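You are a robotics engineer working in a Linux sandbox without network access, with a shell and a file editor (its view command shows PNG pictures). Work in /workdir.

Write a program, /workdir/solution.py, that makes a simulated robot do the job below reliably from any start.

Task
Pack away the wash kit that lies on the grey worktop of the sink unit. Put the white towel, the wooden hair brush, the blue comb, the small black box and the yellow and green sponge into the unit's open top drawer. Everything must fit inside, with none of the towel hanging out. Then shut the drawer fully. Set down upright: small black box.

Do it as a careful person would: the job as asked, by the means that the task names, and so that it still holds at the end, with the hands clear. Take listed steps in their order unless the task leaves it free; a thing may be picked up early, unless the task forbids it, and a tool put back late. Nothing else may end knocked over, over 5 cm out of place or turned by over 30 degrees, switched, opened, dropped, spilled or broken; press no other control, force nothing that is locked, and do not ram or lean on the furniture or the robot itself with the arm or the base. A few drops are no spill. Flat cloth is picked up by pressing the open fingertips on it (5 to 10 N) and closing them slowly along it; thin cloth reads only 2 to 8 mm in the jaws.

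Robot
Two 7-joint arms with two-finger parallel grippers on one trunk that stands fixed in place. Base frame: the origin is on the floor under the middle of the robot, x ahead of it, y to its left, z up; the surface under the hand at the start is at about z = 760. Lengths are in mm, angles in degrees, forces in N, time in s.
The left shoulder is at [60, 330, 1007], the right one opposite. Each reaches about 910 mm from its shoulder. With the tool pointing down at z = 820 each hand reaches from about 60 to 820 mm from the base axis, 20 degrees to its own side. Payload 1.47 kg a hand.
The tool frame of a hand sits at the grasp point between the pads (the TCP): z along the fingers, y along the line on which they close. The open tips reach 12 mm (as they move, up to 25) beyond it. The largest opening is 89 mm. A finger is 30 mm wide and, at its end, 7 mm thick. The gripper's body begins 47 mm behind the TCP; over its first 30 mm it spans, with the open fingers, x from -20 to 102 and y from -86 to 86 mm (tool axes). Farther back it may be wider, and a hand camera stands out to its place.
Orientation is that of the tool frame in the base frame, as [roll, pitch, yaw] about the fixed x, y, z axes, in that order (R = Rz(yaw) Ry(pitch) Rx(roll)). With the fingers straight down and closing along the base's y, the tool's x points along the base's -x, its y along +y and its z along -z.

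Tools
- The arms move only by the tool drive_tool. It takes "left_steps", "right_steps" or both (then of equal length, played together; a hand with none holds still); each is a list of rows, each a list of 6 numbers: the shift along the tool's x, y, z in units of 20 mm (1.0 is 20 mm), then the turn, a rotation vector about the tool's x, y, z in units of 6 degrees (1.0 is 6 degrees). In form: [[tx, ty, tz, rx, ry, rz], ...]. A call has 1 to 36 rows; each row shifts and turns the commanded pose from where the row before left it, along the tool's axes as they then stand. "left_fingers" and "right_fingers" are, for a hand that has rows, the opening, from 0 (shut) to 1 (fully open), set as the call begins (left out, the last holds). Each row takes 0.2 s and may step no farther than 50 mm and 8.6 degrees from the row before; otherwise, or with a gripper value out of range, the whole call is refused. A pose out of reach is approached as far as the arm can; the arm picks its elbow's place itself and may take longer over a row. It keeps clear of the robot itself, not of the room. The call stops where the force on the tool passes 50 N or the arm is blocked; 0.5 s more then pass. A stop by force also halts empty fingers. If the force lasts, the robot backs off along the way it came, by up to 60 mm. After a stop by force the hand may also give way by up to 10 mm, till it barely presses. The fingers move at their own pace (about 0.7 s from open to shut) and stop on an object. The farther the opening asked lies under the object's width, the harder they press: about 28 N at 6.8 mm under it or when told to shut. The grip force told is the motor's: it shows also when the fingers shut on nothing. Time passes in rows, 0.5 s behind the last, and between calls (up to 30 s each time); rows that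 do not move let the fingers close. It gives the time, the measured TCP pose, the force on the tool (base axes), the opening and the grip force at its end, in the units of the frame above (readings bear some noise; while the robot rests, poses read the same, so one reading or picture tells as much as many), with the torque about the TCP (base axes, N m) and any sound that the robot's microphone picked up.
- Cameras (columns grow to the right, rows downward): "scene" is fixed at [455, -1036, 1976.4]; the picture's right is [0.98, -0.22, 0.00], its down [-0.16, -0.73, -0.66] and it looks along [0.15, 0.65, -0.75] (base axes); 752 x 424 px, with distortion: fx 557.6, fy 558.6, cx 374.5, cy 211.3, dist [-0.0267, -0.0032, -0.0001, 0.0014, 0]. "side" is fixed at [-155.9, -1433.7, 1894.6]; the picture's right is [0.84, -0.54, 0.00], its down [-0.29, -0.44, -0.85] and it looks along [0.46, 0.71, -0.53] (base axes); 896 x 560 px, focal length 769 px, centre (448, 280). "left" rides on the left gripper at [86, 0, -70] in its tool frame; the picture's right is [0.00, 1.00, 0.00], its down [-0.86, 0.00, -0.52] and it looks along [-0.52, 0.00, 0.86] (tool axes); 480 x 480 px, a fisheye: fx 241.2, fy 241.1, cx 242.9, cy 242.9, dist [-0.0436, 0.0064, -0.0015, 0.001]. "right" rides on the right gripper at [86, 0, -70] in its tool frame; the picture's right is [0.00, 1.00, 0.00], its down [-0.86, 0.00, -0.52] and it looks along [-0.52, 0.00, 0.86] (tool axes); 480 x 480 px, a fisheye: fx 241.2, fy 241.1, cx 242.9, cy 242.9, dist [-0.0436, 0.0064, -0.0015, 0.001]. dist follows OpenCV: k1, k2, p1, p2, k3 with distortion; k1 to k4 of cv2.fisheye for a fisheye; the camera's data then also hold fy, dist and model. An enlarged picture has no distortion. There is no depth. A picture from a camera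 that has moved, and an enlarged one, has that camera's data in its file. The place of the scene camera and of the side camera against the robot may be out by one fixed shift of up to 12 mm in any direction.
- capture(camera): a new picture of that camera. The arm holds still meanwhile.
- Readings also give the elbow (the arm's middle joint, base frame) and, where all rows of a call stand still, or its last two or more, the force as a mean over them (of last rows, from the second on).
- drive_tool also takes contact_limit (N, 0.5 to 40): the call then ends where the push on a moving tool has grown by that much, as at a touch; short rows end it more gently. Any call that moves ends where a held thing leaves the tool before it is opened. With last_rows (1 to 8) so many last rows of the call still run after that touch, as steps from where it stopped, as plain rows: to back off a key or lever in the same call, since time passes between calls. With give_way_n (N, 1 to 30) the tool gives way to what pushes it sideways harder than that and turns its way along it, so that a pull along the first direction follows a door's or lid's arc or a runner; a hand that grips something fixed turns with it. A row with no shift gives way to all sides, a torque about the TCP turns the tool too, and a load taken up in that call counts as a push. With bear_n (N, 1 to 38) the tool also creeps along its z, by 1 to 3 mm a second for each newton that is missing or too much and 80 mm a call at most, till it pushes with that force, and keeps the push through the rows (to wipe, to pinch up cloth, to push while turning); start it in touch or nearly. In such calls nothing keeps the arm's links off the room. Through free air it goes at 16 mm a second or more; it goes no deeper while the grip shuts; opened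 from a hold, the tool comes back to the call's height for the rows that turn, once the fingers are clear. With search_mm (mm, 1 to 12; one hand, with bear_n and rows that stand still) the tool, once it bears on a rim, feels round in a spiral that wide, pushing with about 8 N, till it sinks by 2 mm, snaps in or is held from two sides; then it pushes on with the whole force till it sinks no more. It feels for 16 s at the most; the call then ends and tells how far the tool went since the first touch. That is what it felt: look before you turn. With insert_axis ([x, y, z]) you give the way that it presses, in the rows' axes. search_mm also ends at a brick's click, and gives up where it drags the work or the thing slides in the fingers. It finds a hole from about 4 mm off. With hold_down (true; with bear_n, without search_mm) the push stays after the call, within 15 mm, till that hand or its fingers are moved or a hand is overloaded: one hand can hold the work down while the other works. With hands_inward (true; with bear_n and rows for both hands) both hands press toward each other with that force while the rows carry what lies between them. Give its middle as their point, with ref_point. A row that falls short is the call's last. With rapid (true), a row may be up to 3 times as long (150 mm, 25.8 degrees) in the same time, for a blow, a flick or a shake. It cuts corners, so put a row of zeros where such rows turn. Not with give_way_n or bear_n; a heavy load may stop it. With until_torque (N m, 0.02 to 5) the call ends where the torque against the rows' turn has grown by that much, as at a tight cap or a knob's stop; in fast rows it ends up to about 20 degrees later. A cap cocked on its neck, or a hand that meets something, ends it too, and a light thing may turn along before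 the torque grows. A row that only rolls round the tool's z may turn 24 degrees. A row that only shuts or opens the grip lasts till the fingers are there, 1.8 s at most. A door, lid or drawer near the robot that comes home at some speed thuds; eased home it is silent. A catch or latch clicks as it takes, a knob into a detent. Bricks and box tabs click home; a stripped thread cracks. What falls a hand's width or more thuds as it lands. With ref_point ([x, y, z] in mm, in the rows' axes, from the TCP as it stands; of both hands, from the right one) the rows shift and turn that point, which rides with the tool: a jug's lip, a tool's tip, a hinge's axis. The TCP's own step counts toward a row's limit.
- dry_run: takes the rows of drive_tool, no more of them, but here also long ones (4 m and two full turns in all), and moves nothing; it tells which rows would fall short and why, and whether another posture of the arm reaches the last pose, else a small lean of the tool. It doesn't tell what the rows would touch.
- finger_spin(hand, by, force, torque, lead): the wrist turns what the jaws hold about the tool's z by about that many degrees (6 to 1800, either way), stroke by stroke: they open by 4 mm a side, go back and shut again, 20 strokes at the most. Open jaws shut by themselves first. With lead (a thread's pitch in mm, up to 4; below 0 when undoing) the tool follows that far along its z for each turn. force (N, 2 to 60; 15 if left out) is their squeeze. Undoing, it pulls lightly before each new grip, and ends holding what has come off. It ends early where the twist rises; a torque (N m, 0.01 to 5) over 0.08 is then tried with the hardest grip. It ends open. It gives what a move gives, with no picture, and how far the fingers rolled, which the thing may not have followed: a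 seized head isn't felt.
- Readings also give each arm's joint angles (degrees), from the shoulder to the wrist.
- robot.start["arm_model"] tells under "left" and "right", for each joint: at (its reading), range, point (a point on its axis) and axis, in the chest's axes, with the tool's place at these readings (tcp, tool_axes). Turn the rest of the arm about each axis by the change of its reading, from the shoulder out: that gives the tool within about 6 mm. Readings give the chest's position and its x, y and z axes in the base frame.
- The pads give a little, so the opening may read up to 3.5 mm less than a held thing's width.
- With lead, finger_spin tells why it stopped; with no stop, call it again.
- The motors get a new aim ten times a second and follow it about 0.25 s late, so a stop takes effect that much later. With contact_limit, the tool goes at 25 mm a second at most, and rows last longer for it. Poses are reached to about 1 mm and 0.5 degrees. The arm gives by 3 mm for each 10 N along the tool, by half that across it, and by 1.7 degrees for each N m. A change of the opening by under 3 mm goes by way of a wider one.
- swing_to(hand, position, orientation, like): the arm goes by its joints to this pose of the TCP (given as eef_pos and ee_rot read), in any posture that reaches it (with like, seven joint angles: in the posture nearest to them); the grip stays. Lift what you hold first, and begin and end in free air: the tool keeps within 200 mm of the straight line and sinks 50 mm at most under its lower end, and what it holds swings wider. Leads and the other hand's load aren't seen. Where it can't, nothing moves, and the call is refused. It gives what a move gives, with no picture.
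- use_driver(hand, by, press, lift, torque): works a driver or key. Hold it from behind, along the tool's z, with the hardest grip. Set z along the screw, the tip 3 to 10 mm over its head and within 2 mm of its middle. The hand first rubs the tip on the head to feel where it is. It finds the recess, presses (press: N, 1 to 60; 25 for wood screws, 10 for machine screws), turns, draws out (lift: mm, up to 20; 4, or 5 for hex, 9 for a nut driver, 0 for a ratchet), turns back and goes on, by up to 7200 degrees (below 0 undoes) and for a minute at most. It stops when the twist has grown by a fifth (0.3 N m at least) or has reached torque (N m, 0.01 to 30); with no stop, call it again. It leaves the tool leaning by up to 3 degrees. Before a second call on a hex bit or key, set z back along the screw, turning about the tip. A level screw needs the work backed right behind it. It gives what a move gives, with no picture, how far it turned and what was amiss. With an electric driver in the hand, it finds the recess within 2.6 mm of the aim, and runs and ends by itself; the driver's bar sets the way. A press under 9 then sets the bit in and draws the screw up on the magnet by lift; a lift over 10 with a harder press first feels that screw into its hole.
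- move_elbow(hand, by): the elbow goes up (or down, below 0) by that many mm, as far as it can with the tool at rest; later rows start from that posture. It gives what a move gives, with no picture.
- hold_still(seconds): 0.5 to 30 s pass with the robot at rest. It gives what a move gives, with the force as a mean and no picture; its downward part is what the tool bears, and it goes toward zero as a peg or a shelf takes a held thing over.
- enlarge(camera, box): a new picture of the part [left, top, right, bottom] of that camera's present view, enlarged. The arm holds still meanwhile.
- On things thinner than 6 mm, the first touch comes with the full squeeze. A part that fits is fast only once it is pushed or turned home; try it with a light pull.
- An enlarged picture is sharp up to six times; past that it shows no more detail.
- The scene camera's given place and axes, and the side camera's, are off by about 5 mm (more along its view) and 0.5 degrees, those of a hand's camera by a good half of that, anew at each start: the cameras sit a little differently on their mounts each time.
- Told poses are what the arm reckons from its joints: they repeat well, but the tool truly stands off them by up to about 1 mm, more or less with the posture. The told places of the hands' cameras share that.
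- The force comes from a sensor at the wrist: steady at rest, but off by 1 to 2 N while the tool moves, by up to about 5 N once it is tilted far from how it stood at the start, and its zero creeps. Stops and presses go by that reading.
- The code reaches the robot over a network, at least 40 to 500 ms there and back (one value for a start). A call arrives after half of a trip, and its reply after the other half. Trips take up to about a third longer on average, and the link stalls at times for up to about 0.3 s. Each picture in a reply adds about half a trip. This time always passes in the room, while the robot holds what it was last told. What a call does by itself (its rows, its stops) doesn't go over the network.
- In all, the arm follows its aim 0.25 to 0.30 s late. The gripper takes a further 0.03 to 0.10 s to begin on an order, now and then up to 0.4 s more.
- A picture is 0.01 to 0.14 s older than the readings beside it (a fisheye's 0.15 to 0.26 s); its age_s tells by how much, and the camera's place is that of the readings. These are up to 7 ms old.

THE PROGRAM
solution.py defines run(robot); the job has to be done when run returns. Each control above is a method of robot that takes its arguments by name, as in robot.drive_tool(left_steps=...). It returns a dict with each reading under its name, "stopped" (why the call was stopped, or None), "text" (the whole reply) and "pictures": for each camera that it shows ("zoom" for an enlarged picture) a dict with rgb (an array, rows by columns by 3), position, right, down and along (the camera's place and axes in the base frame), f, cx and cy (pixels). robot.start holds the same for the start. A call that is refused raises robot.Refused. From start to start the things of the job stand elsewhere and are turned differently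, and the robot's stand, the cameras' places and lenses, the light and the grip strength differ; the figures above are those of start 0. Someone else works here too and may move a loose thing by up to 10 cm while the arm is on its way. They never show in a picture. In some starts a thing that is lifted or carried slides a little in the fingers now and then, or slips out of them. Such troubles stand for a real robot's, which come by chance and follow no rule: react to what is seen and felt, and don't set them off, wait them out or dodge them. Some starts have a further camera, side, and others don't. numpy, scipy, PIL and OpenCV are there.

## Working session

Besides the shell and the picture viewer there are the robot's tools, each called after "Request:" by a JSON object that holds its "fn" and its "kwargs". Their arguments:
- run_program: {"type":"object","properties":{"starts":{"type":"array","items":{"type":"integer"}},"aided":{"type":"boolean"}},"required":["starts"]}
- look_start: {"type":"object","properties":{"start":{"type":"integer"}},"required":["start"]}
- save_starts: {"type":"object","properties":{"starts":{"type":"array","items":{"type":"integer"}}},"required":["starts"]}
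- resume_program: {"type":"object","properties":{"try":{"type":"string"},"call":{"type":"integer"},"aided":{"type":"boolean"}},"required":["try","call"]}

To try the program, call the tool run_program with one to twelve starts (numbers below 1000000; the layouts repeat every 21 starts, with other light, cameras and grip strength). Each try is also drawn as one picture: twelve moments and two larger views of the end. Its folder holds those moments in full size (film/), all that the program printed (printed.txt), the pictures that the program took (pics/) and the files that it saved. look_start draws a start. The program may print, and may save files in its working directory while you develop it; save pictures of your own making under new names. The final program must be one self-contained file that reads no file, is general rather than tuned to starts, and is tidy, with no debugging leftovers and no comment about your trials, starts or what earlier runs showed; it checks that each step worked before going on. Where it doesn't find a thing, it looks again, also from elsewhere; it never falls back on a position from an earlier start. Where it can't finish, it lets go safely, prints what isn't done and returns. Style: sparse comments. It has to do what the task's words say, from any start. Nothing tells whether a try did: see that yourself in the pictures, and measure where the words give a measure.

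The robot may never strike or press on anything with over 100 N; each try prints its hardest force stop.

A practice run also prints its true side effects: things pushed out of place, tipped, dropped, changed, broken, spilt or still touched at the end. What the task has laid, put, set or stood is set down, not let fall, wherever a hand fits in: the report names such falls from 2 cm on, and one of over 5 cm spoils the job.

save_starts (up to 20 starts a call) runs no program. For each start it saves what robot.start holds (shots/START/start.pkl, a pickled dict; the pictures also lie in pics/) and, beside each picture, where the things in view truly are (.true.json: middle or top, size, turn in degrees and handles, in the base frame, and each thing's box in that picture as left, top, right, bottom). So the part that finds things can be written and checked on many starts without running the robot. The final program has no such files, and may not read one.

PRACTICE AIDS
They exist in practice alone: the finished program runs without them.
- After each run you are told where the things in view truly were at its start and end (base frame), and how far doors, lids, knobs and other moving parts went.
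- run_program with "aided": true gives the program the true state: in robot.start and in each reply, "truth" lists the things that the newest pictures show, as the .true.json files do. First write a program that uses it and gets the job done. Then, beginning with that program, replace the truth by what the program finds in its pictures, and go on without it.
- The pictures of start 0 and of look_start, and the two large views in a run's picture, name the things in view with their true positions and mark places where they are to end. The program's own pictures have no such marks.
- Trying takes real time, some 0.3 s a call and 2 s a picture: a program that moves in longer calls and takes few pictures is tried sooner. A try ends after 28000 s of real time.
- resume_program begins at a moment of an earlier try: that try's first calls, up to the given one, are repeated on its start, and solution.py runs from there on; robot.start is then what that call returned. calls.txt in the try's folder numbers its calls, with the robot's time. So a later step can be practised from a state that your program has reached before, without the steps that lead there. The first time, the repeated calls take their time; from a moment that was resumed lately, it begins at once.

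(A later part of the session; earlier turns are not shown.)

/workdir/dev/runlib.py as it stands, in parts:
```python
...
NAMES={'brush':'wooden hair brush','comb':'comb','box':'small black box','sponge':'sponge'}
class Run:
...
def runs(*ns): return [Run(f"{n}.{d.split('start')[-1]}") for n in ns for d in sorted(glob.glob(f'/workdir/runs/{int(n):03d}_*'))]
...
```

```bash
cd /workdir/dev; ./L 27.1 170 | grep -v -E "elbow|towel|heap|lower|pinch|tucked|DRAWER" | sed -n 4,130p; cat ../runs/027_start1/printed.txt
```

```text
 25.5 jug (546 261)
 25.5 seen#4 sponge(71 80 7.9) e2.2 d(-3 0 -0)
 25.5 seen#4 brush(423 111 16) e2.5 d(-3 -1 -3) | box(369 217 45) e1.8 d(-2 0 -0)
 25.5 seen#4 
 31.9 seen#5 brush(423 112 17) e2.6 d(-3 -0 -2) | box(369 217 44) e1.7 d(-2 1 -1) | sponge(72 80 7.8) e2.9 d(-2 -0 -0)
 37.1 seen#6 sponge(70 81 7.7) e1.8 d(-4 1 -1)
 43.0 seen#7 brush(422 110 15) e2.2 d(-4 -3 -4) | comb(163 239 22) e4.5 d(-3 2 -2) | box(368 216 45) e2.4 d(-3 -1 0) | sponge(73 80 7.2) e2.2 d(-1 -0 -1)
127.8 seen#13 brush(422 111 21) e2.0 d(-4 -1 2) | box(369 216 45) e2.1 d(-2 -1 0)
131.8 move brush (407 106 945 11 35 0.0) 82 12 (200 65 945 -90 35 0.0) 4
141.7 grip brush (0.1 -0.9 2.6 0.3 0.2 -0.5) 51 28 (-1.0 -0.7 3.1)
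148.2 carried (200 65 959 -90 35 0.1) 50 26 (-1.7 0.3 -1.4) None
148.2 held brush (1.4 -2.5 4.1) tilt 0
154.3 seen#16 brush(198 47 273) e2.1 d(-3 3 -3) | sponge(72 80 7.2) e3.2 d(-2 -0 -1)
158.6 seen#17 brush(198 47 273) e2.2 d(-3 2 -3) | sponge(72 80 9.0) e2.0 d(-2 0 1)
161.9 move brush (198 57 942 -87 5.0 0.0) 75 42 (-190 -85 792 -90 5.0 0.0) 5
172.0 grip brush (0.2 -0.3 0.0 -0.1 -0.1 0.3) 49 27 (-0.7 -0.3 2.2)
181.6 DROP brush (-181 -64 957 -90 5.0 -60)
188.2 seen#19 brush(-161 -43 274)! e3.3 d(-8 2 -0)
191.6 seen#20 brush(-160 -44 275)! e2.0 d(-8 0 1)
194.8 move brush (-161 -33 792 -85 10 0.0) 66 12 (-190 -84 792 -90 10 0.0) 4
202.5 not confirmed
205.5 seen#22 brush(-160 -44 274)! e1.9 d(-8 0 -0)
209.6 move brush (-161 -32 792 -86 10 0.0) 66 12 (-190 -84 792 -90 10 0.0) 4
219.2 grip brush (0.0 1.7 0.4 -0.1 -0.1 0.0) 37 28 (-0.9 -0.2 -0.3)
226.0 DROP brush (-145 -50 921 -90 10 80)
232.6 seen#23 brush(-126 -9.2 -76) e3.3 d(-3 -2 -1)
235.7 seen#24 brush(-124 -10 283) e3.0 d(-1 -3 -1)
238.4 move brush (-126 -0.7 791 -77 0.0 0.0) 75 52 (-190 -86 791 -90 0.0 0.0) 4
248.6 grip brush (1.0 1.7 0.8 -0.1 0.1 -0.2) 49 28 (-0.4 -0.0 2.1)
253.0 carried (-191 -85 843 -90 0.1 0.0) 49 28 (-0.5 -0.4 -1.0) None
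253.0 held brush (-1.5 0.6 1.8) tilt 0
261.9 seen#27 brush(-192 -97 270) e3.1 d(-2 -3 -2)
268.9 seen#28 comb(165 237 24) e1.4 d(-1 -1 -0) | box(373 217 145) e4.2 d(2 -0 10)
272.3 move comb (165 237 934 24 0.0 0.0) 66 42 (28 -0.0 934 0.0 0.0 0.0) 4
285.7 grip comb (2.0 -2.3 0.2 -0.4 0.1 0.1) 40 28 (-0.6 -0.4 -0.4)
291.1 carried (28 0.2 976 0.0 -0.1 0.0) 40 28 (-0.4 -0.1 -0.8) None
291.1 held comb (-0.0 0.8 -0.2) tilt 0
299.8 seen#31 comb(27 -0.9 -0.4) e1.3 d(-1 -0 -1) | sponge(73 78 8.1) e1.2 d(-1 -2 -0)
303.0 seen#32 brush(-195 -92 267) e4.4 d(-5 3 -5) | comb(27 -0.5 180) e1.4 d(-1 0 -1) | sponge(72 78 7.9) e1.2 d(-2 -2 -0)
303.0 move comb (-24 -0.1 920 -0.5 0.0 0.0) 66 26 (-122 -1.2 784 -90 0.0 0.0) 5
315.0 grip comb (0.1 0.3 -0.1 0.1 -0.0 0.0) 40 28 (-0.5 -0.6 -0.1)
322.5 DROP comb (-125 -0.2 890 -90 0.0 30)
327.5 seen#34 brush(-187 -91 271) e3.5 d(3 3 0) | comb(-125 -36 77) e1.6 d(-2 1 -0)
331.1 seen#35 brush(-189 -92 269) e3.2 d(1 2 -2) | comb(-126 -31 75) e3.4 d(-3 6 -2)
334.6 move comb (-126 -31 784 -105 0.0 0.0) 66 52 (-122 -42 784 -90 0.0 0.0) 4
347.2 grip comb (-0.5 0.6 3.7 -0.2 0.1 0.1) 0.0 23 (-0.8 -0.1 2.3)
350.4 seen#37 brush(-189 -92 269) e2.9 d(1 2 -2) | comb(-129 -36 256) e1.4 d(-1 2 -1)
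354.9 move comb (-129 -36 784 -104 0.0 0.0) 66 52 (-122 -42 784 -90 0.0 0.0) 4
367.1 grip comb (-0.0 1.0 3.4 0.1 -0.0 0.0) 0.0 22 (-1.0 -0.3 2.6)
370.3 seen#38 brush(-190 -92 268) e3.0 d(1 2 -2) | comb(-138 -34 260) e2.1 d(-1 1 1)
374.8 move comb (-133 -7.0 786 -100 -5.0 -0.0) 55 52 (-122 -24 786 -90 -5.0 -0.0) 4
387.8 grip comb (-0.4 0.7 0.7 0.0 0.1 -0.3) 40 27 (-0.0 0.1 2.6)
391.4 carried (-122 -24 837 -90 -4.9 -0.2) 40 27 (-0.1 -0.1 -0.1) None
391.4 held comb (0.2 -0.2 0.6) tilt 1
400.6 seen#41 brush(-189 -95 269) e3.7 d(5 2 1) | comb(-129 -49 87) e4.2 d(-4 4 -3)
409.0 seen#42 box(368 216 45) e1.1 d(-3 -0 0)
409.0 seen#43 box(367 217 45) e0.5 d(-3 -0 0)
413.8 move box (367 217 942 -45 5.0 0.0) 60 42 (-190 71 792 -90 5.0 0.0) 5
423.4 grip box (0.1 -0.1 -0.1 -0.2 0.2 -0.2) 34 28 (-0.7 -0.1 -0.3)
433.0 DROP box (-144 52 929 -90 5.0 -37)
438.0 seen#45 brush(-194 -91 268) e2.5 d(-2 6 -2) | comb(-126 -53 90) e2.1 d(-1 0 -0) | box(-168 91 111) e1.3 d(-2 -3 11)
438.0 seen#46 box(-168 94 110)! e1.4 d(-2 1 9)
444.6 label (19 18)
448.8 label (0.0 0.0)
448.8 box up None
454.9 seen#51 comb(-128 -43 268) e3.0 d(-3 10 -2) | box(-168 93 110)! e0.8 d(-1 -1 10)
454.9 seen#52 box(-168 93 110)! e0.3 d(-2 -0 9)
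459.5 move box (-165 83 792 -70 -35 -0.0) 49 52 (60 -22 941 -30 55 -0.0) 5
466.9 not confirmed
470.0 seen#54 box(-236 99 28)! e3.9 d(-1 -1 28)
470.0 seen#55 box(-237 102 110)! e1.7 d(-2 1 20)
475.7 label (18 19)
479.1 label (76 17)
479.1 box up (-0.3 0.9 0.0)
498.4 seen#60 box(-236 101 110)! e2.8 d(-1 0 20)
498.4 seen#61 box(-236 101 110)! e1.8 d(-2 0 20)
516.5 move box (-230 89 803 -50 -25 -0.0) 64 52 (75 157 953 -90 -25 -0.0) 5
526.4 grip box (1.2 -1.0 1.6 0.3 0.1 0.1) 34 28 (1.2 0.1 2.7)
534.2 carried (76 157 995 -90 -25 0.3) 34 28 (1.3 -0.2 0.0) None
534.2 held box (-3.4 2.8 3.9) tilt 90
542.6 seen#64 box(74 175 90)! e0.9 d(-2 1 11) | sponge(72 80 8.3) e1.2 d(-2 0 -0)
542.6 seen#65 box(73 175 90)! e0.4 d(-2 2 11) | sponge(71 83 7.8) e3.8 d(-3 3 -0)
548.8 seen#66 brush(-194 -95 268) e3.6 d(-2 2 -2) | comb(-130 -58 90) e3.3 d(-5 -5 -0) | box(73 175 90)! e1.6 d(-2 1 11) | sponge(72 82 8.4) e1.3 d(-2 2 0)
548.8 seen#67 box(73 175 90)! e1.1 d(-2 2 11) | sponge(71 83 8.4) e2.9 d(-3 3 0)
552.8 move box (73 189 940 -90 50 0.0) 60 65 (60 -5.0 944 -180 -40 0.0) 4
562.6 grip box (0.3 1.5 -0.9 0.4 0.0 -0.2) 35 28 (-1.6 0.8 -0.2)
569.6 carried (60 -4.3 1008 -180 -40 -0.2) 35 27 (-2.0 -0.1 0.4) None
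569.6 held box (3.1 -0.5 2.1) tilt 0
578.6 seen#70 box(74 -2.9 90) e0.8 d(-0 2 1) | sponge(67 79 2.6) e3.2 d(-7 -1 -6)
578.6 seen#71 box(74 -2.5 90) e0.4 d(0 2 1) | sponge(70 75 6.1) e4.6 d(-4 -5 -2)
586.8 seen#72 brush(-190 -93 270) e3.7 d(2 4 0) | comb(-127 -54 91) e3.3 d(-2 -0 0) | box(72 -3.6 90) e2.7 d(-2 1 1) | sponge(72 80 187) e2.9 d(-2 -0 -1)
586.8 seen#73 box(72 -3.1 91) e2.3 d(-2 2 2) | sponge(71 80 188) e3.4 d(-3 0 -1)
590.9 move box (72 -3.1 941 -89 0.0 0.0) 56 12 (-190 100 791 -90 0.0 0.0) 5
600.9 grip box (0.3 0.2 -0.2 0.2 -0.4 -0.4) 30 28 (-0.5 -0.2 -0.3)
607.9 DROP box (-116 18 939 -90 0.0 -41)
613.4 seen#75 brush(-195 -94 267) e3.8 d(-3 3 -3)
613.4 seen#76 
620.2 seen#77 brush(-193 -94 267) e3.9 d(-1 3 -3) | sponge(71 80 5.7) e3.2 d(-2 -0 0)
625.3 seen#78 brush(-193 -92 -92) e3.0 d(-1 4 -2) | sponge(69 81 5.3) e1.9 d(-4 1 -0)
630.4 seen#79 brush(-196 -96 266) e4.1 d(-4 1 -4) | sponge(72 81 5.1) e1.8 d(-1 1 -0)
635.1 seen#80 
639.9 seen#81 brush(-195 -97 267) e3.5 d(-3 0 -4) | comb(-136 -60 -88) e4.5 d(-11 -7 1) | box(-161 5.0 133) e4.5 d(-2 3 -19) | sponge(72 81 6.1) e1.4 d(-1 1 0)
639.9 no move box
651.8 seen#82 brush(-194 -95 267) e3.8 d(-2 2 -4) | sponge(70 80 5.5) e3.0 d(-2 0 -0)
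656.3 seen#83 brush(-192 -90 269) e3.2 d(0 7 -1) | sponge(69 81 5.6) e2.0 d(-4 1 0)
661.4 seen#84 brush(-199 -97 266) e3.6 d(-7 -0 -4) | sponge(72 81 5.1) e1.7 d(-1 1 -0)
666.4 seen#85 
671.4 seen#86 brush(-195 -97 266) e3.5 d(-3 0 -4) | sponge(71 81 5.8) e1.4 d(-1 1 0)
678.3 swing (139 51 -138 142 28 51 7.4) True (45 -1.6 -19 80 -0.6 102 0.2)
680.9 seen#87 brush(-194 -94 268) e3.8 d(-2 3 -2) | comb(-166 -61 100) e4.7 d(-41 -8 10)
685.1 seen#88 brush(-193 -93 268) e3.0 d(-1 3 -2) | sponge(66 79 4.4) e4.1 d(-6 -1 -1)
690.1 seen#89 brush(-195 -97 266) e4.2 d(-3 0 -4) | sponge(73 80 5.8) e1.3 d(0 -0 0)
693.5 move sponge (73 80 936 5.8 0.0 0.0) 86 12 (-122 94 786 -90 0.0 0.0) 5
703.1 grip sponge (1.0 -0.8 2.4 0.3 -0.1 -0.5) 41 10 (-0.1 0.4 3.0)
711.2 DROP sponge (-128 46 905 -90 0.0 42)
716.8 seen#91 brush(-196 -93 265) e4.3 d(-4 4 -5) | sponge(-114 45 107) e1.3 d(-1 0 1)
720.0 seen#92 brush(-189 -91 271) e3.5 d(3 6 1) | comb(-149 -77 101) e3.3 d(-24 -23 11) | sponge(-115 43 107) e4.2 d(-1 -1 0)
722.8 move sponge (-115 43 786 -73 0.0 0.0) 86 52 (-122 94 786 -90 0.0 0.0) 4
728.2 approach stopped (1.1 -1.8 29 0.0 0.4 -0.3) (0.3 0.6 0.7)
730.6 seen#93 brush(-189 -91 270) e3.6 d(3 6 -1) | comb(-146 -82 -79) e3.4 d(-23 -24 11) | sponge(-114 42 108) e3.4 d(-3 -1 -0)
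733.8 move sponge (-114 42 786 -72 0.0 0.0) 86 52 (-122 94 786 -90 0.0 0.0) 4
742.8 grip sponge (-0.2 0.1 2.2 0.0 -0.0 0.2) 41 9.8 (0.5 -0.1 2.5)
746.9 carried (-123 94 838 -90 -0.3 0.2) 41 9.3 (0.1 -0.1 -0.4) None
746.9 held sponge (0.4 -0.2 2.3) tilt None
756.2 seen#95 comb(-132 -64 -93) e4.7 d(-10 -6 -2) | sponge(-125 94 90) e1.3 d(-2 -1 0)
759.4 seen#96 brush(-194 -90 268) e2.8 d(-1 6 -2) | sponge(-125 97 90) e1.7 d(-2 2 1)
763.7 seen#97 brush(-194 -94 265) e3.9 d(-2 2 -5)
{'sponge', 'towel', 'comb', 'brush'} False
```

View /workdir/runs/027_start1/film.png

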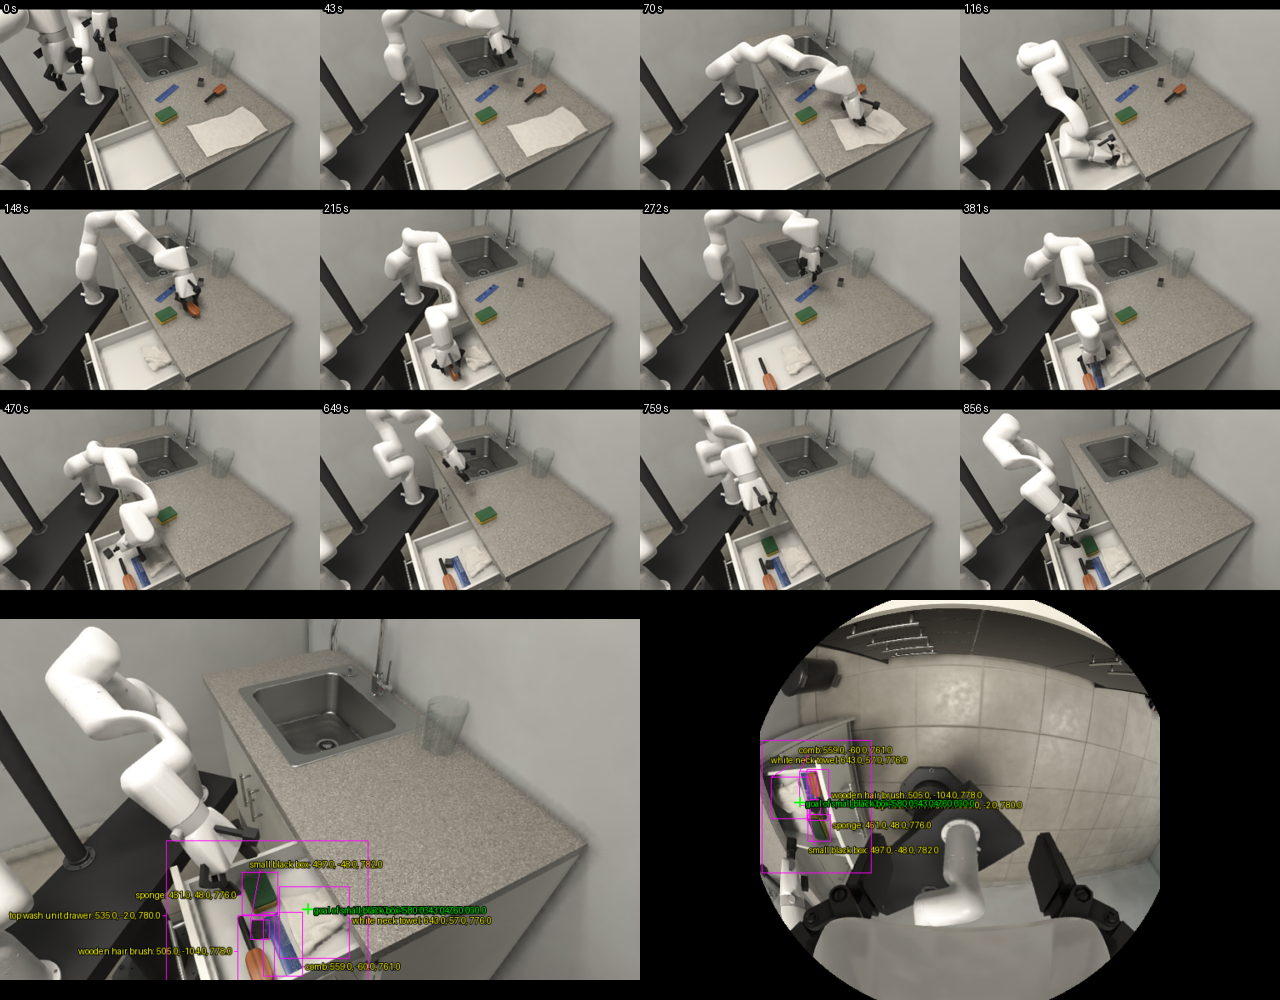

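```bash
cd /workdir/dev; ls ../runs/026_start119 ../runs/027_start3; for s in 3 5; do echo == $s; ./L 27.$s 150 | grep -v -E "elbow|towel|heap|lower|pinch|tucked|DRAWER|held|carried" | sed -n 8,130p | grep -E "DROP|no drop|move|grip|label|box up|not conf|stopped|seen.*!" ; cat ../runs/027_start$s/printed.txt; done
```

```text
../runs/026_start119:
calls.txt
film
film.png
log.txt
pics
pics.pkl
printed.txt
solution.py

../runs/027_start3:
calls.txt
film
film.png
log.txt
pics
pics.pkl
printed.txt
solution.py
== 3
 99.6 move brush (245 55 942 -14 5.0 0.0) 75 12 (-191 -85 792 -90 5.0 0.0) 5
108.7 grip brush (-0.6 0.6 0.0 0.3 -0.1 -0.2) 50 28 (0.3 0.4 0.2)
117.7 DROP brush (-123 -83 947 -90 5.0 64)
128.5 move brush (-198 18 791 -133 0.0 0.0) 75 12 (-191 -86 791 -90 0.0 0.0) 4
135.6 not confirmed
141.1 move brush (-198 18 791 -134 0.0 0.0) 75 12 (-191 -86 791 -90 0.0 0.0) 4
149.9 grip brush (-0.2 -2.1 -0.9 0.1 0.3 0.0) 50 27 (0.3 -0.2 -0.1)
156.7 DROP brush (-111 -53 907 -90 0.0 76)
162.9 no move brush
171.3 seen#18 brush(-35 -60 276)! e2.4 d(-6 3 2)
171.3 no move brush
179.6 move comb (258 187 934 2.3 0.0 0.0) 66 12 (28 40 934 0.0 0.0 0.0) 4
191.6 grip comb (-0.3 -0.1 -0.3 0.2 -0.1 0.1) 40 28 (0.4 0.4 0.0)
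204.4 move comb (-25 42 920 -1.0 0.0 0.0) 66 26 (-113 0.5 784 -90 0.0 0.0) 5
215.8 grip comb (-0.5 0.5 -0.1 -0.1 -0.0 -0.1) 40 28 (0.3 0.4 0.5)
222.7 DROP comb (-128 0.0 915 -90 0.0 26)
227.4 seen#25 brush(-36 -60 274)! e2.0 d(-6 3 1) | comb(-119 -52 49) e3.6 d(4 1 1)
233.5 move comb (-118 -51 784 -132 0.0 0.0) 66 52 (-113 -52 784 -90 0.0 0.0) 4
245.6 grip comb (-0.5 0.3 -0.7 -0.0 -0.0 -0.1) 40 27 (0.3 0.5 0.2)
265.8 move box (51 272 949 -32 0.0 0.0) 60 12 (-201 100 799 -90 0.0 0.0) 5
274.9 grip box (-1.5 1.4 -0.6 0.3 0.1 0.1) 34 28 (0.2 0.4 0.2)
281.9 DROP box (-144 90 967 -90 0.0 -29)
286.1 seen#34 box(-161 129 110)! e2.3 d(-1 2 -2)
291.1 label (74 16)
291.1 box up (-0.3 0.9 0.0)
296.1 seen#38 box(-161 130 110)! e1.2 d(-1 2 -2)
300.4 move box (-158 121 792 -70 -5.0 -0.0) 60 52 (75 11 942 -90 -5.0 -0.0) 5
309.8 grip box (0.5 -0.4 0.2 0.2 0.2 -0.2) 34 28 (0.1 0.5 0.0)
321.8 seen#41 box(76 21 90)! e0.9 d(0 1 -2)
321.8 seen#42 box(75 21 90)! e0.4 d(-0 2 -2)
327.1 seen#43 comb(-112 -55 269) e3.9 d(2 3 -1) | box(76 21 90)! e1.3 d(0 2 -2)
327.1 seen#44 box(76 22 90)! e1.0 d(-0 3 -2)
330.4 move box (76 36 940 -90 50 0.0) 60 65 (75 30 944 -90 -40 0.0) 4
339.0 grip box (-0.1 -0.1 -0.7 -0.3 0.0 0.0) 34 28 (0.4 0.5 0.4)
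363.6 move box (75 45 949 -0.5 0.0 0.0) 56 12 (-201 100 799 -90 0.0 0.0) 5
372.1 grip box (-0.1 -0.1 -1.0 0.2 -0.1 -0.1) 30 28 (-0.0 0.5 0.2)
379.9 DROP box (-139 91 951 -90 0.0 -73)
394.0 seen#55 brush(-35 -60 271)! e2.7 d(-5 3 1) | comb(-111 -55 90) e3.6 d(3 3 1)
421.0 seen#60 brush(-36 -60 275)! e2.4 d(-6 3 5) | comb(-113 -56 89) e2.7 d(1 2 -0)
429.7 move sponge (178 292 937 -33 -5.0 -0.0) 86 12 (-113 93 787 -90 -5.0 -0.0) 5
438.5 grip sponge (0.2 0.1 2.0 0.3 0.2 -0.3) 41 10 (-0.1 0.2 4.7)
447.5 DROP sponge (-166 72 896 -90 -5.0 28)
452.3 seen#63 brush(-35 -61 271)! e3.1 d(-5 2 1) | comb(-114 -56 88) e3.4 d(-2 2 -1) | box(-251 70 68) e1.5 d(3 -0 1) | sponge(-170 83 92) e1.2 d(1 -0
458.4 move sponge (-170 82 787 -87 -5.0 -0.0) 86 12 (-113 93 787 -90 -5.0 -0.0) 4
467.1 grip sponge (0.0 -2.6 2.5 0.1 0.2 0.0) 41 11 (-0.1 0.4 3.8)
475.6 seen#67 brush(-34 -60 277)! e3.2 d(-4 3 6) | comb(-114 -57 89) e2.9 d(-1 1 -0) | box(-250 69 68) e2.1 d(5 -1 2) | sponge(-113 96 90) e1.3 d(-0 -
478.7 seen#68 brush(-36 -59 271)! e2.3 d(-7 4 0) | comb(-113 -56 89) e2.1 d(-0 3 -0) | box(-257 73 70) e3.8 d(-2 3 3) | sponge(-112 99 90) e1.7 d(1 3 
483.8 seen#70 box(-255 71 158)! e1.4 d(-0 1 1)
488.9 label (19 17)
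488.9 box up None
495.0 move box (-242 65 790 -202 50 0.0) 45 52 (75 30 944 -90 -40 0.0) 5
501.7 not confirmed
504.3 seen#75 box(-256 72 158)! e4.1 d(-2 2 2)
514.5 seen#77 brush(-36 -60 271)! e2.6 d(-6 3 1) | comb(-111 -55 91) e3.8 d(2 3 1) | box(-253 71 161) e2.7 d(2 1 5) | sponge(-112 98 91) e2.3 d(1 2 0)
519.6 seen#79 box(-255 71 157)! e1.4 d(-0 1 1)
527.8 move box (-242 65 790 -203 50 0.0) 45 52 (75 30 944 -90 -40 0.0) 5
535.5 grip box (1.2 0.7 -0.6 0.0 0.3 0.0) 34 28 (-0.0 0.2 0.2)
558.6 label (0.0 0.0)
561.4 label (46 11)
561.4 box up (0.0 0.0 1.0)
573.7 move box (76 46 949 0.2 0.0 0.0) 56 12 (-201 100 799 -90 0.0 0.0) 5
582.1 grip box (0.3 0.4 0.0 0.0 -0.0 0.2) 30 28 (0.1 0.4 0.3)
600.5 seen#93 brush(-37 -59 271)! e2.4 d(-7 4 0) | comb(-113 -56 89) e2.1 d(-0 2 -0) | box(-199 101 90) e2.1 d(2 2 0) | sponge(-112 98 90) e1.6 d(1 2 
635.9 pushed 2.3 (-1.1 1.6 0.4) stopped in row 13 (left hand): the force True
{'box', 'sponge', 'brush', 'towel', 'comb'} True
== 5
118.1 move brush (52 -81 943 -82 10 0.0) 75 12 (-183 -17 793 -120 10 0.0) 5
124.0 approach stopped (-0.8 1.0 22 -0.2 -0.3 0.1) (-0.6 -0.1 0.6)
135.5 move brush (105 -45 943 -86 10 0.0) 75 12 (-172 1.9 793 -120 10 0.0) 5
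146.0 grip brush (0.5 0.6 0.7 -0.1 0.1 0.1) 50 28 (-0.6 -0.4 -0.1)
154.1 DROP brush (-132 1.7 932 -120 10 81)
168.9 move brush (-73 -52 791 -148 0.0 0.0) 75 52 (-192 -14 791 -90 0.0 0.0) 4
176.8 not confirmed
185.2 move brush (-69 -51 791 -148 0.0 0.0) 75 52 (-192 -14 791 -90 0.0 0.0) 4
195.1 grip brush (0.1 0.2 -0.4 -0.1 -0.0 0.3) 49 28 (-0.9 -0.2 0.1)
201.9 DROP brush (-173 -3.1 959 -90 0.0 79)
230.7 move brush (-104 107 791 -119 0.0 0.0) 75 52 (-192 -86 791 -90 0.0 0.0) 6
241.1 grip brush (1.2 -0.5 -1.1 -0.1 -0.0 0.5) 49 28 (-0.6 -0.2 -0.1)
265.5 move comb (271 88 936 -53 5.0 0.0) 66 65 (31 10.0 936 0.0 5.0 0.0) 4
281.5 grip comb (0.1 0.8 -0.1 0.2 -0.1 0.0) 40 27 (-0.6 -0.3 2.3)
303.2 move comb (-24 11 920 -0.4 0.0 0.0) 66 26 (-114 2.1 784 -90 0.0 0.0) 5
316.5 grip comb (0.1 0.1 -0.2 0.1 0.2 -0.3) 40 28 (-0.7 0.3 -0.3)
324.2 DROP comb (-158 0.8 948 -90 0.0 32)
329.5 no move comb
343.7 no move comb
358.1 move box (127 83 941 -67 0.0 0.0) 56 12 (-192 100 791 -90 0.0 0.0) 5
368.7 grip box (-0.2 0.2 -0.8 -0.0 0.1 0.3) 30 28 (-0.4 0.1 -0.2)
376.5 DROP box (-128 0.8 956 -90 0.0 63)
383.1 seen#38 comb(-152 -33 100) e2.4 d(-3 -1 -1) | box(-114 3.7 174)! e1.9 d(-3 1 -1)
390.2 label (17 17)
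394.1 label (11 72)
394.1 box up (1.0 -0.1 -0.0)
398.8 seen#43 brush(-187 -83 270) e3.3 d(3 3 0) | comb(-153 -31 101) e1.3 d(-4 1 -0) | box(-113 3.8 -5.9)! e1.8 d(-3 1 -1)
398.8 seen#44 comb(-159 -14 101) e3.2 d(-10 18 0) | box(-114 3.6 -6.0)! e1.4 d(-3 1 -1)
398.8 move box (-114 3.6 790 -96 0.0 0.0) 66 52 (75 20 940 -30 0.0 0.0) 5
413.4 grip box (0.2 0.0 -1.5 0.1 0.1 0.2) 40 28 (-0.6 0.3 -0.1)
427.3 seen#47 box(73 19 61)! e0.9
427.3 seen#48 box(72 19 61)! e0.5
434.4 seen#49 brush(-187 -80 -89) e3.3 | comb(-151 -31 101) e3.9 | box(73 22 60)! e1.9
434.4 seen#50 box(73 23 60)! e1.2
439.2 move box (80 35 940 -120 50 0.0) 60 65 (62 12 944 -150 -40 0.0) 4
448.9 grip box (-0.3 0.6 0.2 -0.0 0.2 -0.2) 34 28 (-0.2 0.2 -0.3)
481.0 move box (73 21 941 -60 0.0 0.0) 56 12 (-192 100 791 -90 0.0 0.0) 5
491.1 grip box (-0.3 0.1 -0.4 0.2 -0.1 0.2) 30 28 (-0.4 0.1 0.2)
498.5 DROP box (-120 80 947 -90 0.0 60)
511.8 label (67 17)
511.8 box up (0.0 0.0 1.0)
521.0 move box (-103 82 791 -92 0.0 0.0) 56 12 (-192 100 791 -90 0.0 0.0) 4
531.1 grip box (0.6 0.1 -1.8 0.1 -0.1 0.0) 30 28 (-0.5 0.4 -0.2)
555.1 move sponge (128 312 936 32 0.0 0.0) 86 12 (-114 94 786 -90 0.0 0.0) 5
565.2 grip sponge (-0.1 0.9 1.9 0.3 -0.2 -0.3) 42 10 (0.1 -0.2 2.6)
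575.2 DROP sponge (-158 35 924 -90 0.0 26)
580.4 no move sponge
593.3 no move sponge
641.4 pushed 0.0 (-2.1 0.6 0.1) stopped in row 15 (left hand): the force True
{'towel', 'comb', 'brush', 'sponge', 'box'} True
```

```bash
cd /workdir/dev; for s in 0; do echo == $s; ./L 27.$s 150 | grep -v -E "elbow|towel|heap|lower|pinch|tucked|DRAWER|held|carried" | sed -n 8,230p | grep -E "DROP|no drop|move|grip|label|box up|not conf|stopped|seen.*!|feas" ; cat ../runs/027_start$s/printed.txt; done
```

```text
== 0
123.0 move brush (190 50 944 18 15 0.0) 75 12 (-191 -89 794 90 15 0.0) 5
132.3 grip brush (-1.7 0.0 0.5 -0.2 0.0 0.1) 50 27 (-0.2 0.4 -0.1)
141.7 DROP brush (-189 -58 910 90 15 61)
156.2 move brush (-94 -75 796 22 15 0.0) 42 52 (-201 0.5 796 90 15 0.0) 6
165.1 grip brush (-1.2 0.4 -0.2 -0.4 -0.3 0.3) 16 28 (-0.4 0.8 -0.2)
172.0 DROP brush (-119 0.5 922 90 15 64)
177.9 seen#16 brush(-230 -46 135)! e2.7 d(7 2 3)
184.5 seen#17 brush(-234 -45 135)! e4.0 d(3 4 3)
184.5 no move brush
202.4 move comb (211 141 938 -0.1 20 0.0) 66 12 (31 40 938 0.0 20 0.0) 4
214.7 grip comb (-0.4 0.6 -0.1 -0.2 0.1 0.1) 40 28 (-0.7 0.8 -0.3)
227.5 move comb (-24 38 920 0.3 0.0 0.0) 66 26 (-123 -65 784 90 0.0 0.0) 5
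238.1 grip comb (-0.2 0.5 -0.5 -0.1 -0.0 -0.2) 40 28 (-0.7 0.8 -0.2)
245.3 DROP comb (-142 -64 911 90 0.0 27)
255.5 move comb (-147 -11 784 72 0.0 0.0) 66 52 (-123 -52 784 -60 0.0 0.0) 4
267.8 grip comb (-0.3 1.1 1.7 -0.1 0.2 -0.2) 40 28 (-0.3 0.4 -0.4)
295.7 move box (287 315 943 51 50 0.0) 60 12 (67 15 943 30 50 0.0) 4
304.9 grip box (-1.0 0.2 -1.0 -0.1 -0.1 0.3) 34 28 (-0.6 1.0 -0.5)
325.6 move box (75 18 949 30 0.0 0.0) 60 12 (-191 110 799 90 0.0 0.0) 5
334.5 grip box (-0.2 0.1 0.7 0.1 -0.0 0.0) 34 27 (-0.3 0.6 -0.1)
341.8 DROP box (-159 74 969 90 0.0 44)
346.8 seen#38 brush(-238 -23 116) e3.7 d(7 4 4) | comb(-119 -60 120) e3.3 d(3 -6 -0) | box(-221 106 160)! e2.2 d(2 -1 -10)
346.8 seen#39 box(-221 103 159)! e1.2 d(2 -3 -11)
351.9 label (34 14)
351.9 box up (-0.9 0.4 0.0)
360.7 seen#42 brush(-244 -29 122) e1.6 d(1 -2 10) | box(-224 106 158)! e1.2 d(-1 -0 -12)
360.7 seen#43 box(-224 106 158)! e0.8 d(-2 -0 -12)
371.1 move box (-221 103 794 -42 -20 -0.0) 75 52 (77 16 944 -60 -20 -0.0) 5
380.6 grip box (0.2 -0.2 0.4 0.1 -0.2 -0.1) 45 28 (-0.2 0.7 -0.4)
393.0 seen#46 brush(-244 -26 120) e2.7 d(1 0 8) | box(75 21 120)! e0.9 d(-1 0 -3)
393.0 seen#47 box(74 21 120)! e0.5 d(-2 0 -3)
399.7 seen#48 brush(-241 -28 120) e4.0 d(3 -1 8) | box(75 19 120)! e1.1 d(-1 -1 -3) | sponge(312 218 152) e3.3 d(-3 -3 -1)
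399.7 seen#49 box(75 20 120)! e0.6 d(-1 -0 -3)
403.4 move box (68 32 940 -60 50 0.0) 60 65 (75 4.6 944 -90 -40 0.0) 4
412.5 grip box (-1.2 0.6 -0.9 -0.3 0.4 0.0) 34 28 (-0.7 0.9 -0.4)
442.7 move box (72 18 949 -0.0 0.0 0.0) 56 12 (-191 100 799 90 0.0 0.0) 5
451.7 grip box (0.6 0.3 0.3 0.0 0.3 0.0) 30 28 (-0.3 0.5 0.2)
457.9 DROP box (-184 82 906 90 0.0 62)
472.6 label (17 17)
477.5 label (54 15)
477.5 box up (0.0 0.0 1.0)
482.0 move box (-155 83 799 90 0.0 0.0) 56 12 (-191 100 799 90 0.0 0.0) 4
494.0 grip box (1.4 -0.8 0.4 -0.1 -0.0 -0.3) 30 28 (-0.6 0.5 0.3)
513.3 move sponge (307 222 939 -27 55 0.0) 86 12 (94 24 939 -30 55 0.0) 4
521.8 grip sponge (-0.5 1.6 4.3 -0.1 0.1 0.2) 40 8.0 (-1.4 1.2 2.9)
546.8 move sponge (100 19 936 -31 0.0 0.0) 86 12 (100 20 936 30 0.0 0.0) 4
555.7 grip sponge (0.2 -0.1 1.6 0.1 0.1 0.0) 40 11 (0.1 0.7 3.7)
572.5 move sponge (99 18 936 30 0.0 0.0) 86 12 (100 20 936 -30 0.0 0.0) 4
587.4 grip sponge (-0.3 0.1 1.9 -0.1 0.4 0.1) 40 10 (-0.2 1.0 3.6)
597.5 no move sponge
609.6 no move sponge
621.5 seen#82 brush(-238 -28 116)! e2.0 d(6 -2 4) | box(-190 100 91) e3.1 d(-1 -2 0)
629.8 seen#84 brush(-238 -27 117)! e2.9 d(7 -1 5) | box(-190 101 90) e1.5 d(-1 -1 0) | sponge(99 17 150) e2.8 d(-1 -2 -0)
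652.2 seen#89 brush(-237 -28 116)! e2.3 d(8 -1 4) | box(-189 101 91) e1.5 d(-0 -2 1) | sponge(97 16 149) e2.2 d(-3 -2 -2)
668.4 move sponge (100 17 936 -30 0.0 0.0) 86 12 (100 20 936 30 0.0 0.0) 4
677.2 grip sponge (1.3 0.9 4.2 -0.1 0.1 0.0) 40 10 (-0.2 1.1 3.4)
692.6 move sponge (100 19 936 30 0.0 0.0) 86 12 (100 20 936 -30 0.0 0.0) 4
706.3 grip sponge (0.2 0.3 1.9 0.2 -0.0 0.1) 40 10 (-0.0 1.5 2.8)
723.7 move sponge (100 18 936 -30 0.0 0.0) 86 12 (100 20 936 30 0.0 0.0) 4
738.3 grip sponge (0.1 0.3 2.1 0.3 0.1 0.2) 40 11 (-0.1 0.8 3.1)
748.5 no move sponge
759.3 no move sponge
771.5 seen#103 brush(-239 -28 116)! e2.0 d(6 -2 4) | box(-191 100 91) e2.6 d(-2 -2 1)
799.5 seen#110 brush(-237 -28 115)! e2.3 d(8 -1 2) | box(-189 101 90) e1.5 d(-0 -2 0) | sponge(97 18 31) e2.7 d(-2 -3 1)
815.1 move sponge (99 19 936 31 0.0 0.0) 86 12 (100 20 936 -30 0.0 0.0) 4
824.0 grip sponge (-0.6 0.5 2.2 -0.1 0.4 -0.1) 40 11 (-1.0 1.2 3.1)
842.1 move sponge (100 19 936 -30 0.0 0.0) 86 12 (100 20 936 30 0.0 0.0) 4
856.8 grip sponge (0.2 -0.3 2.1 -0.2 0.2 0.2) 40 10 (0.1 0.8 3.4)
874.2 move sponge (98 18 936 30 0.0 0.0) 86 12 (100 20 936 -30 0.0 0.0) 4
889.4 grip sponge (-0.5 -0.1 1.6 0.2 0.5 0.3) 41 11 (-1.3 0.9 4.0)
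899.0 no move sponge
912.4 no move sponge
926.0 seen#124 brush(-239 -28 116)! e2.0 d(6 -2 4) | box(-191 100 90) e2.4 d(-1 -2 0)
960.2 seen#131 brush(-237 -28 116)! e2.2 d(8 -2 4) | box(-190 100 90) e1.5 d(-0 -2 -0) | sponge(99 16 149) e2.9 d(-2 -4 -1)
{'brush', 'towel', 'comb', 'box'} False
```

```bash
cd /workdir/dev; cat > /tmp/p.py <<'E'
from runlib import *
for R in runs(27):
    print(R.name)
    for n in NAMES.values():
        seq=[]
        for k,m in enumerate(R.meta):
            for t in m['truth'] or []:
                if t['name']==n:
                    v=t.get('tilt')
                    if not seq or (v is not None and abs(v-(seq[-1][1] or 0))>4): seq.append((k+1,v))
        print('  ',n,seq)
print([t for t in R.meta[-1]['truth'] if t['name'] in ('comb','sponge')])
E
PYTHONPATH=.:/tmp:$PYTHONPATH python3 /tmp/p.py
```

```text
27.0
   wooden hair brush [(1, 0), (16, 75)]
   comb [(1, 0), (24, 180)]
   small black box [(1, 0), (38, 90), (51, 0)]
   sponge [(1, None)]
27.1
   wooden hair brush [(1, 0), (19, 75), (23, 0)]
   comb [(1, 0)]
   small black box [(1, 0), (45, 90), (69, 0), (75, 7)]
   sponge [(1, None)]
27.3
   wooden hair brush [(1, 0), (12, 180), (16, 90)]
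   comb [(1, 0)]
   small black box [(1, 0), (33, 90), (46, 0), (52, 90), (80, 0)]
   sponge [(1, None)]
27.5
   wooden hair brush [(1, 0), (14, 171), (18, 32), (24, 0)]
   comb [(1, 0), (31, 180)]
   small black box [(1, 0), (37, 90), (70, 0)]
   sponge [(1, None)]
[{'name': 'comb', 'centre': [519.0, -63.0, 761.0], 'size': [175.0, 40.0, 4.0], 'yaw': 146.0, 'tilt': 180, 'foot_top_z': [759.0, 763.0]}, {'name': 'sponge', 'centre': [474.0, -15.0, 780.0], 'corners': [[486.0, -68.0, 772.0], [528.0, -22.0, 790.0], [461.0, 38.0, 789.0], [420.0, -8.0, 770.0]], 'top_z': 800.0}]
```

```bash
cd /workdir/runs; for d in */; do if [ -f $d/log.txt ]; then awk -v d=$d '/ grip /{g=$3} /held thing left/{print d, g, $0}' $d/log.txt | grep -v " drive " | cut -c1-110; fi; done; echo; grep -l "left the tool" */calls.txt | wc -l; ls -d */ | wc -l; head -c 600 024_start105/calls.txt; grep -c "left the tool" 024*/calls.txt
```

```text
008_start0/ brush 154.6 carried (-190 -90 938 90 15 -0.1) 0.0 20 (-0.1 0.7 -1.5) stopped in row 23 (right hand
008_start0/ comb 221.6 carried (-72 -22 965 -70 -0.1 0.5) 0.0 20 (-0.9 -0.3 0.4) stopped in row 16 (right hand
008_start0/ comb 260.7 carried (-117 -5.6 911 -31 0.1 0.0) 0.0 23 (-0.6 0.7 -0.3) stopped in row 13 (right han
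013_start12/ comb 199.7 lower 22 (0.1 0.4 0.2) 0.0 stopped in row 4 (right hand): the held thing left the tool
013_start12/ comb 250.2 carried (-43 -27 965 -73 0.1 0.3) 0.0 22 (0.3 -0.3 1.0) stopped in row 14 (right hand)
013_start12/ box 386.7 lower 36 (0.2 0.3 -0.3) 0.0 stopped in row 19 (right hand): the held thing left the too
016_start4/ brush 163.0 carried (-191 -85 909 -90 4.7 0.0) 0.0 19 (-0.8 -0.0 0.4) stopped in row 22 (left hand
019_start50/ comb 186.9 lower 25 (-0.2 0.4 -0.6) 0.0 stopped in row 6 (left hand): the held thing left the too
023_start70/ box 267.4 carried (-192 101 951 -90 -0.0 0.1) 0.0 23 (0.2 -0.2 -2.2) stopped in row 25 (left hand
023_start72/ comb 163.4 carried (72 103 945 15 -0.0 0.3) 0.0 21 (-0.7 0.1 -0.6) stopped in row 4 (left hand): 
023_start73/ brush 145.1 lower 77 (-0.6 -0.1 -0.5) 0.0 stopped in row 11 (left hand): the held thing left the 
023_start75/ comb 212.5 carried (30 40 947 -0.3 5.0 0.1) 0.0 23 (0.1 0.2 -0.2) stopped in row 10 (right hand):
023_start75/ box 307.6 carried (-192 101 921 90 -4.9 0.0) 0.0 22 (-0.1 -0.6 -0.1) stopped in row 21 (right han
023_start78/ box 189.9 carried (-191 99 950 -90 -10 0.3) 0.0 20 (0.5 0.1 -0.8) stopped in row 28 (left hand): 
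023_start79/ box 224.8 lower 43 (-0.2 0.4 -0.1) 0.0 stopped in row 17 (left hand): the held thing left the too
023_start82/ comb 180.2 lower 11 (0.3 0.0 0.1) 0.0 stopped in row 2 (right hand): the held thing left the tool
026_start119/ brush 134.3 carried (-190 -13 908 -90 -0.3 0.0) 0.0 23 (-0.3 0.0 0.0) stopped in row 24 (left ha
026_start123/ box 223.9 carried (-174 101 952 -89 -0.0 0.0) 0.0 23 (-2.0 0.1 0.4) stopped in row 20 (left hand
026_start124/ comb 189.2 carried (75 53 950 3.5 11 0.0) 0.0 15 (0.5 -0.5 1.8) stopped in row 5 (right hand): t
026_start150/ box 223.1 carried (-191 98 909 -90 -5.7 0.0) 0.0 21 (-0.1 -0.4 -0.2) stopped in row 23 (left han

0
90
1 7.6 s dry_run
2 14.6 s drive_tool
3 15.8 s move_elbow
4 16.1 s dry_run
5 22.0 s drive_tool
6 22.3 s capture
7 22.7 s enlarge
8 23.2 s dry_run
9 26.5 s drive_tool
10 26.8 s capture
11 27.3 s dry_run
12 29.7 s drive_tool
13 30.0 s capture
14 35.0 s dry_run
15 35.3 s dry_run
16 37.3 s drive_tool
17 37.6 s capture
18 39.1 s drive_tool
19 43.5 s drive_tool
20 46.2 s drive_tool
21 47.6 s drive_tool
22 49.0 s drive_tool
23 50.9 s drive_tool
24 52.5 s drive_tool
25 54.1 s drive_tool
26 55.5 s drive_tool
27 56.8 s drive_tool
28 64.2 s drive_tool
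29 65.8 s drive_tool
30 71.5 s drive_tool
31 73.0 s dri024_start105/calls.txt:0
024_start106/calls.txt:0
024_start107/calls.txt:0
024_start108/calls.txt:0
024_start109/calls.txt:0
024_start110/calls.txt:0
024_start111/calls.txt:0
024_start112/calls.txt:0
024_start113/calls.txt:0
024_start114/calls.txt:0
024_start115/calls.txt:0
024_start116/calls.txt:0
```

```bash
cd /workdir/dev; cat > /tmp/p.py <<'E'
from runlib import *
for r in '8.0 13.12 16.4 19.50 23.70 23.72 23.73 23.75 23.78 23.79 23.82'.split():
    R=Run(r); out=[]
    for n in list(NAMES.values())[:3]:
        seq=[]
        for k,m in enumerate(R.meta):
            for t in m['truth'] or []:
                if t['name']==n:
                    v=t.get('tilt')
                    if not seq or (v is not None and abs(v-(seq[-1][1] or 0))>8): seq.append((k+1,v))
        out.append(f'{n[-5:]} {seq}')
    print(R.name,*out)
E
PYTHONPATH=.:/tmp:$PYTHONPATH python3 /tmp/p.py; ./L 26.123 | grep -A12 "left the"; ./L 26.150 | grep -A8 "left the"
```

```text
8.0 brush [(1, 0), (13, 176)] comb [(1, 0), (20, 18), (24, 166), (27, 180)] k box [(1, 0)]
13.12 brush [(1, 0)] comb [(1, 0), (27, 168), (38, 180)] k box [(1, 0)]
16.4 brush [(1, 0)] comb [(1, 0)] k box [(1, 0)]
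19.50 brush [(1, 0)] comb [(1, 0)] k box [(1, 0)]
23.70 brush [(1, 0)] comb [(1, 0)] k box [(1, 0)]
23.72 brush [(1, 0)] comb [(1, 0)] k box [(1, 0)]
23.73 brush [(1, 0)] comb [(1, 0)] k box [(1, 0)]
23.75 brush [(1, 0)] comb [(1, 0)] k box [(1, 0)]
23.78 brush [(1, 0)] comb [(1, 0)] k box [(1, 0)]
23.79 brush [(1, 0)] comb [(1, 0)] k box [(1, 0)]
23.82 brush [(1, 0)] comb [(1, 0)] k box [(1, 0)]
223.9 carried (-174 101 952 -89 -0.0 0.0) 0.0 23 (-2.0 0.1 0.4) stopped in row 20 (left hand): the held thing left the tool; the commanded pose is now the measured one
227.2 seen#22 brush(-188 -0.2 91) e3.8 | comb(-99 -54 87) e3.8 | box(-70 38 12) e1.3 | sponge(75 246 93) e3.5
227.2 seen#23 box(-70 39 11) e1.8
232.7 seen#24 brush(-188 0.6 94) e2.9 | box(-71 39 12) e1.1
232.7 seen#25 box(-70 39 12) e0.9
232.7 move box (-70 39 791 -168 0.0 0.0) 56 52 (-191 100 791 -90 0.0 0.0) 4
241.3 not confirmed
243.8 seen#27 brush(-188 0.2 93) e2.9 | box(-71 38 12) e1.1
243.8 seen#28 comb(-111 -58 87) e3.4 | box(-70 39 12) e0.9
243.8 move box (-70 39 791 -168 0.0 0.0) 56 52 (-191 100 791 -90 0.0 0.0) 4
254.4 grip box (2.0 0.3 0.1 0.3 -0.0 0.0) 30 27 (-0.2 0.2 0.2)
259.6 carried (-189 100 843 -90 0.1 0.0) 30 28 (-0.0 0.1 0.2) None
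264.2 lower 1.4 (-0.4 0.2 0.8) 30 stopped in row 7 (left hand): the force on the tool changed by as much
223.1 carried (-191 98 909 -90 -5.7 0.0) 0.0 21 (-0.1 -0.4 -0.2) stopped in row 23 (left hand): the held thing left the tool; the commanded pose is now the measured one
226.3 seen#22 brush(-193 -96 -90) e3.8 | comb(-115 -52 90) e3.6 | box(-165 41 13) e1.5
226.3 seen#23 comb(-116 -51 -91) e4.1 | box(-165 41 14) e1.7
226.3 no move box
236.4 seen#24 
239.7 seen#25 brush(-190 -91 268) e3.3 | comb(-113 -50 91) e3.2 | box(-166 41 14) e3.4
239.7 no move box
249.5 seen#26 sponge(179 292 147) e1.4
252.4 elbow (-43 9.3 -34 95 3.5 82 -21) (-43 9.2 -34 95 3.4 82 -21)
```

```bash
cd /workdir/dev; ./L 27.0 | grep heap; ./L 27.5 | grep -E -B3 "no move"; python3 runlib.py 27.0 3 17 82 > /dev/null; cp ../pics/m.png /tmp/a.png; python3 runlib.py 27.1 4 75 76 77 78 81 83 87 97; cp ../pics/m.png /tmp/b.png; python3 runlib.py 27.5 4 31 32 ; python3 - <<'E'
import cv2,numpy as np
a,b,c=[cv2.imread(f) for f in ('/tmp/a.png','/tmp/b.png','/workdir/pics/m.png')]
cv2.imwrite('/workdir/pics/m.png',np.vstack([np.hstack([a[:480,:960],c[:480,:960]]),b]))
E
```

```text
 76.1 heap 19 ((-173 -85) (-7.5 68)) False
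 96.7 heap 21 ((-113 -91) (52 68)) False
115.1 heap 22 ((-110 -88) (52 74)) False
621.5 heap 22 ((-113 -91) (52 71)) False
771.5 heap 22 ((-113 -94) (52 71)) False
926.0 heap 22 ((-113 -91) (52 71)) False
316.5 grip comb (0.1 0.1 -0.2 0.1 0.2 -0.3) 40 28 (-0.7 0.3 -0.3)
324.2 DROP comb (-158 0.8 948 -90 0.0 32)
329.5 seen#31 brush(-186 -83 271) e3.5 d(3 3 0) | comb(-147 -31 92) e1.6 d(-3 1 0)
329.5 no move comb
338.5 seen#32 brush(-191 -83 267) e3.8 d(-2 3 -3) | box(128 83 113) e1.9 d(-2 0 -0) | sponge(126 312 32) e4.2 d(-3 0 0)
343.7 seen#33 brush(-191 -80 269) e2.8 d(-2 6 -2) | comb(-143 -32 91) e4.7 d(1 0 -2) | box(127 85 111) e2.1 d(-3 2 -2)
343.7 no move comb
--
565.2 grip sponge (-0.1 0.9 1.9 0.3 -0.2 -0.3) 42 10 (0.1 -0.2 2.6)
575.2 DROP sponge (-158 35 924 -90 0.0 26)
580.4 seen#70 brush(-194 -82 267) e4.3 d(-4 4 -4) | comb(-174 -143 99) e4.5 d(-21 -110 -2) | box(-194 99 89) e2.5 d(-3 1 -1) | sponge(-154 34 92) e2.2 d(-3 1 -1)
580.4 no move sponge
588.9 seen#71 brush(-193 -84 -92) e3.7 d(-3 2 -3)
593.3 seen#72 brush(-189 -79 269) e3.3 d(0 7 -2) | comb(-144 -116 94) e3.8 d(9 -83 -7) | box(-193 101 91) e3.1 d(-2 2 1) | sponge(-153 35 92) e2.1 d(-2 2 -1)
593.3 no move sponge
```

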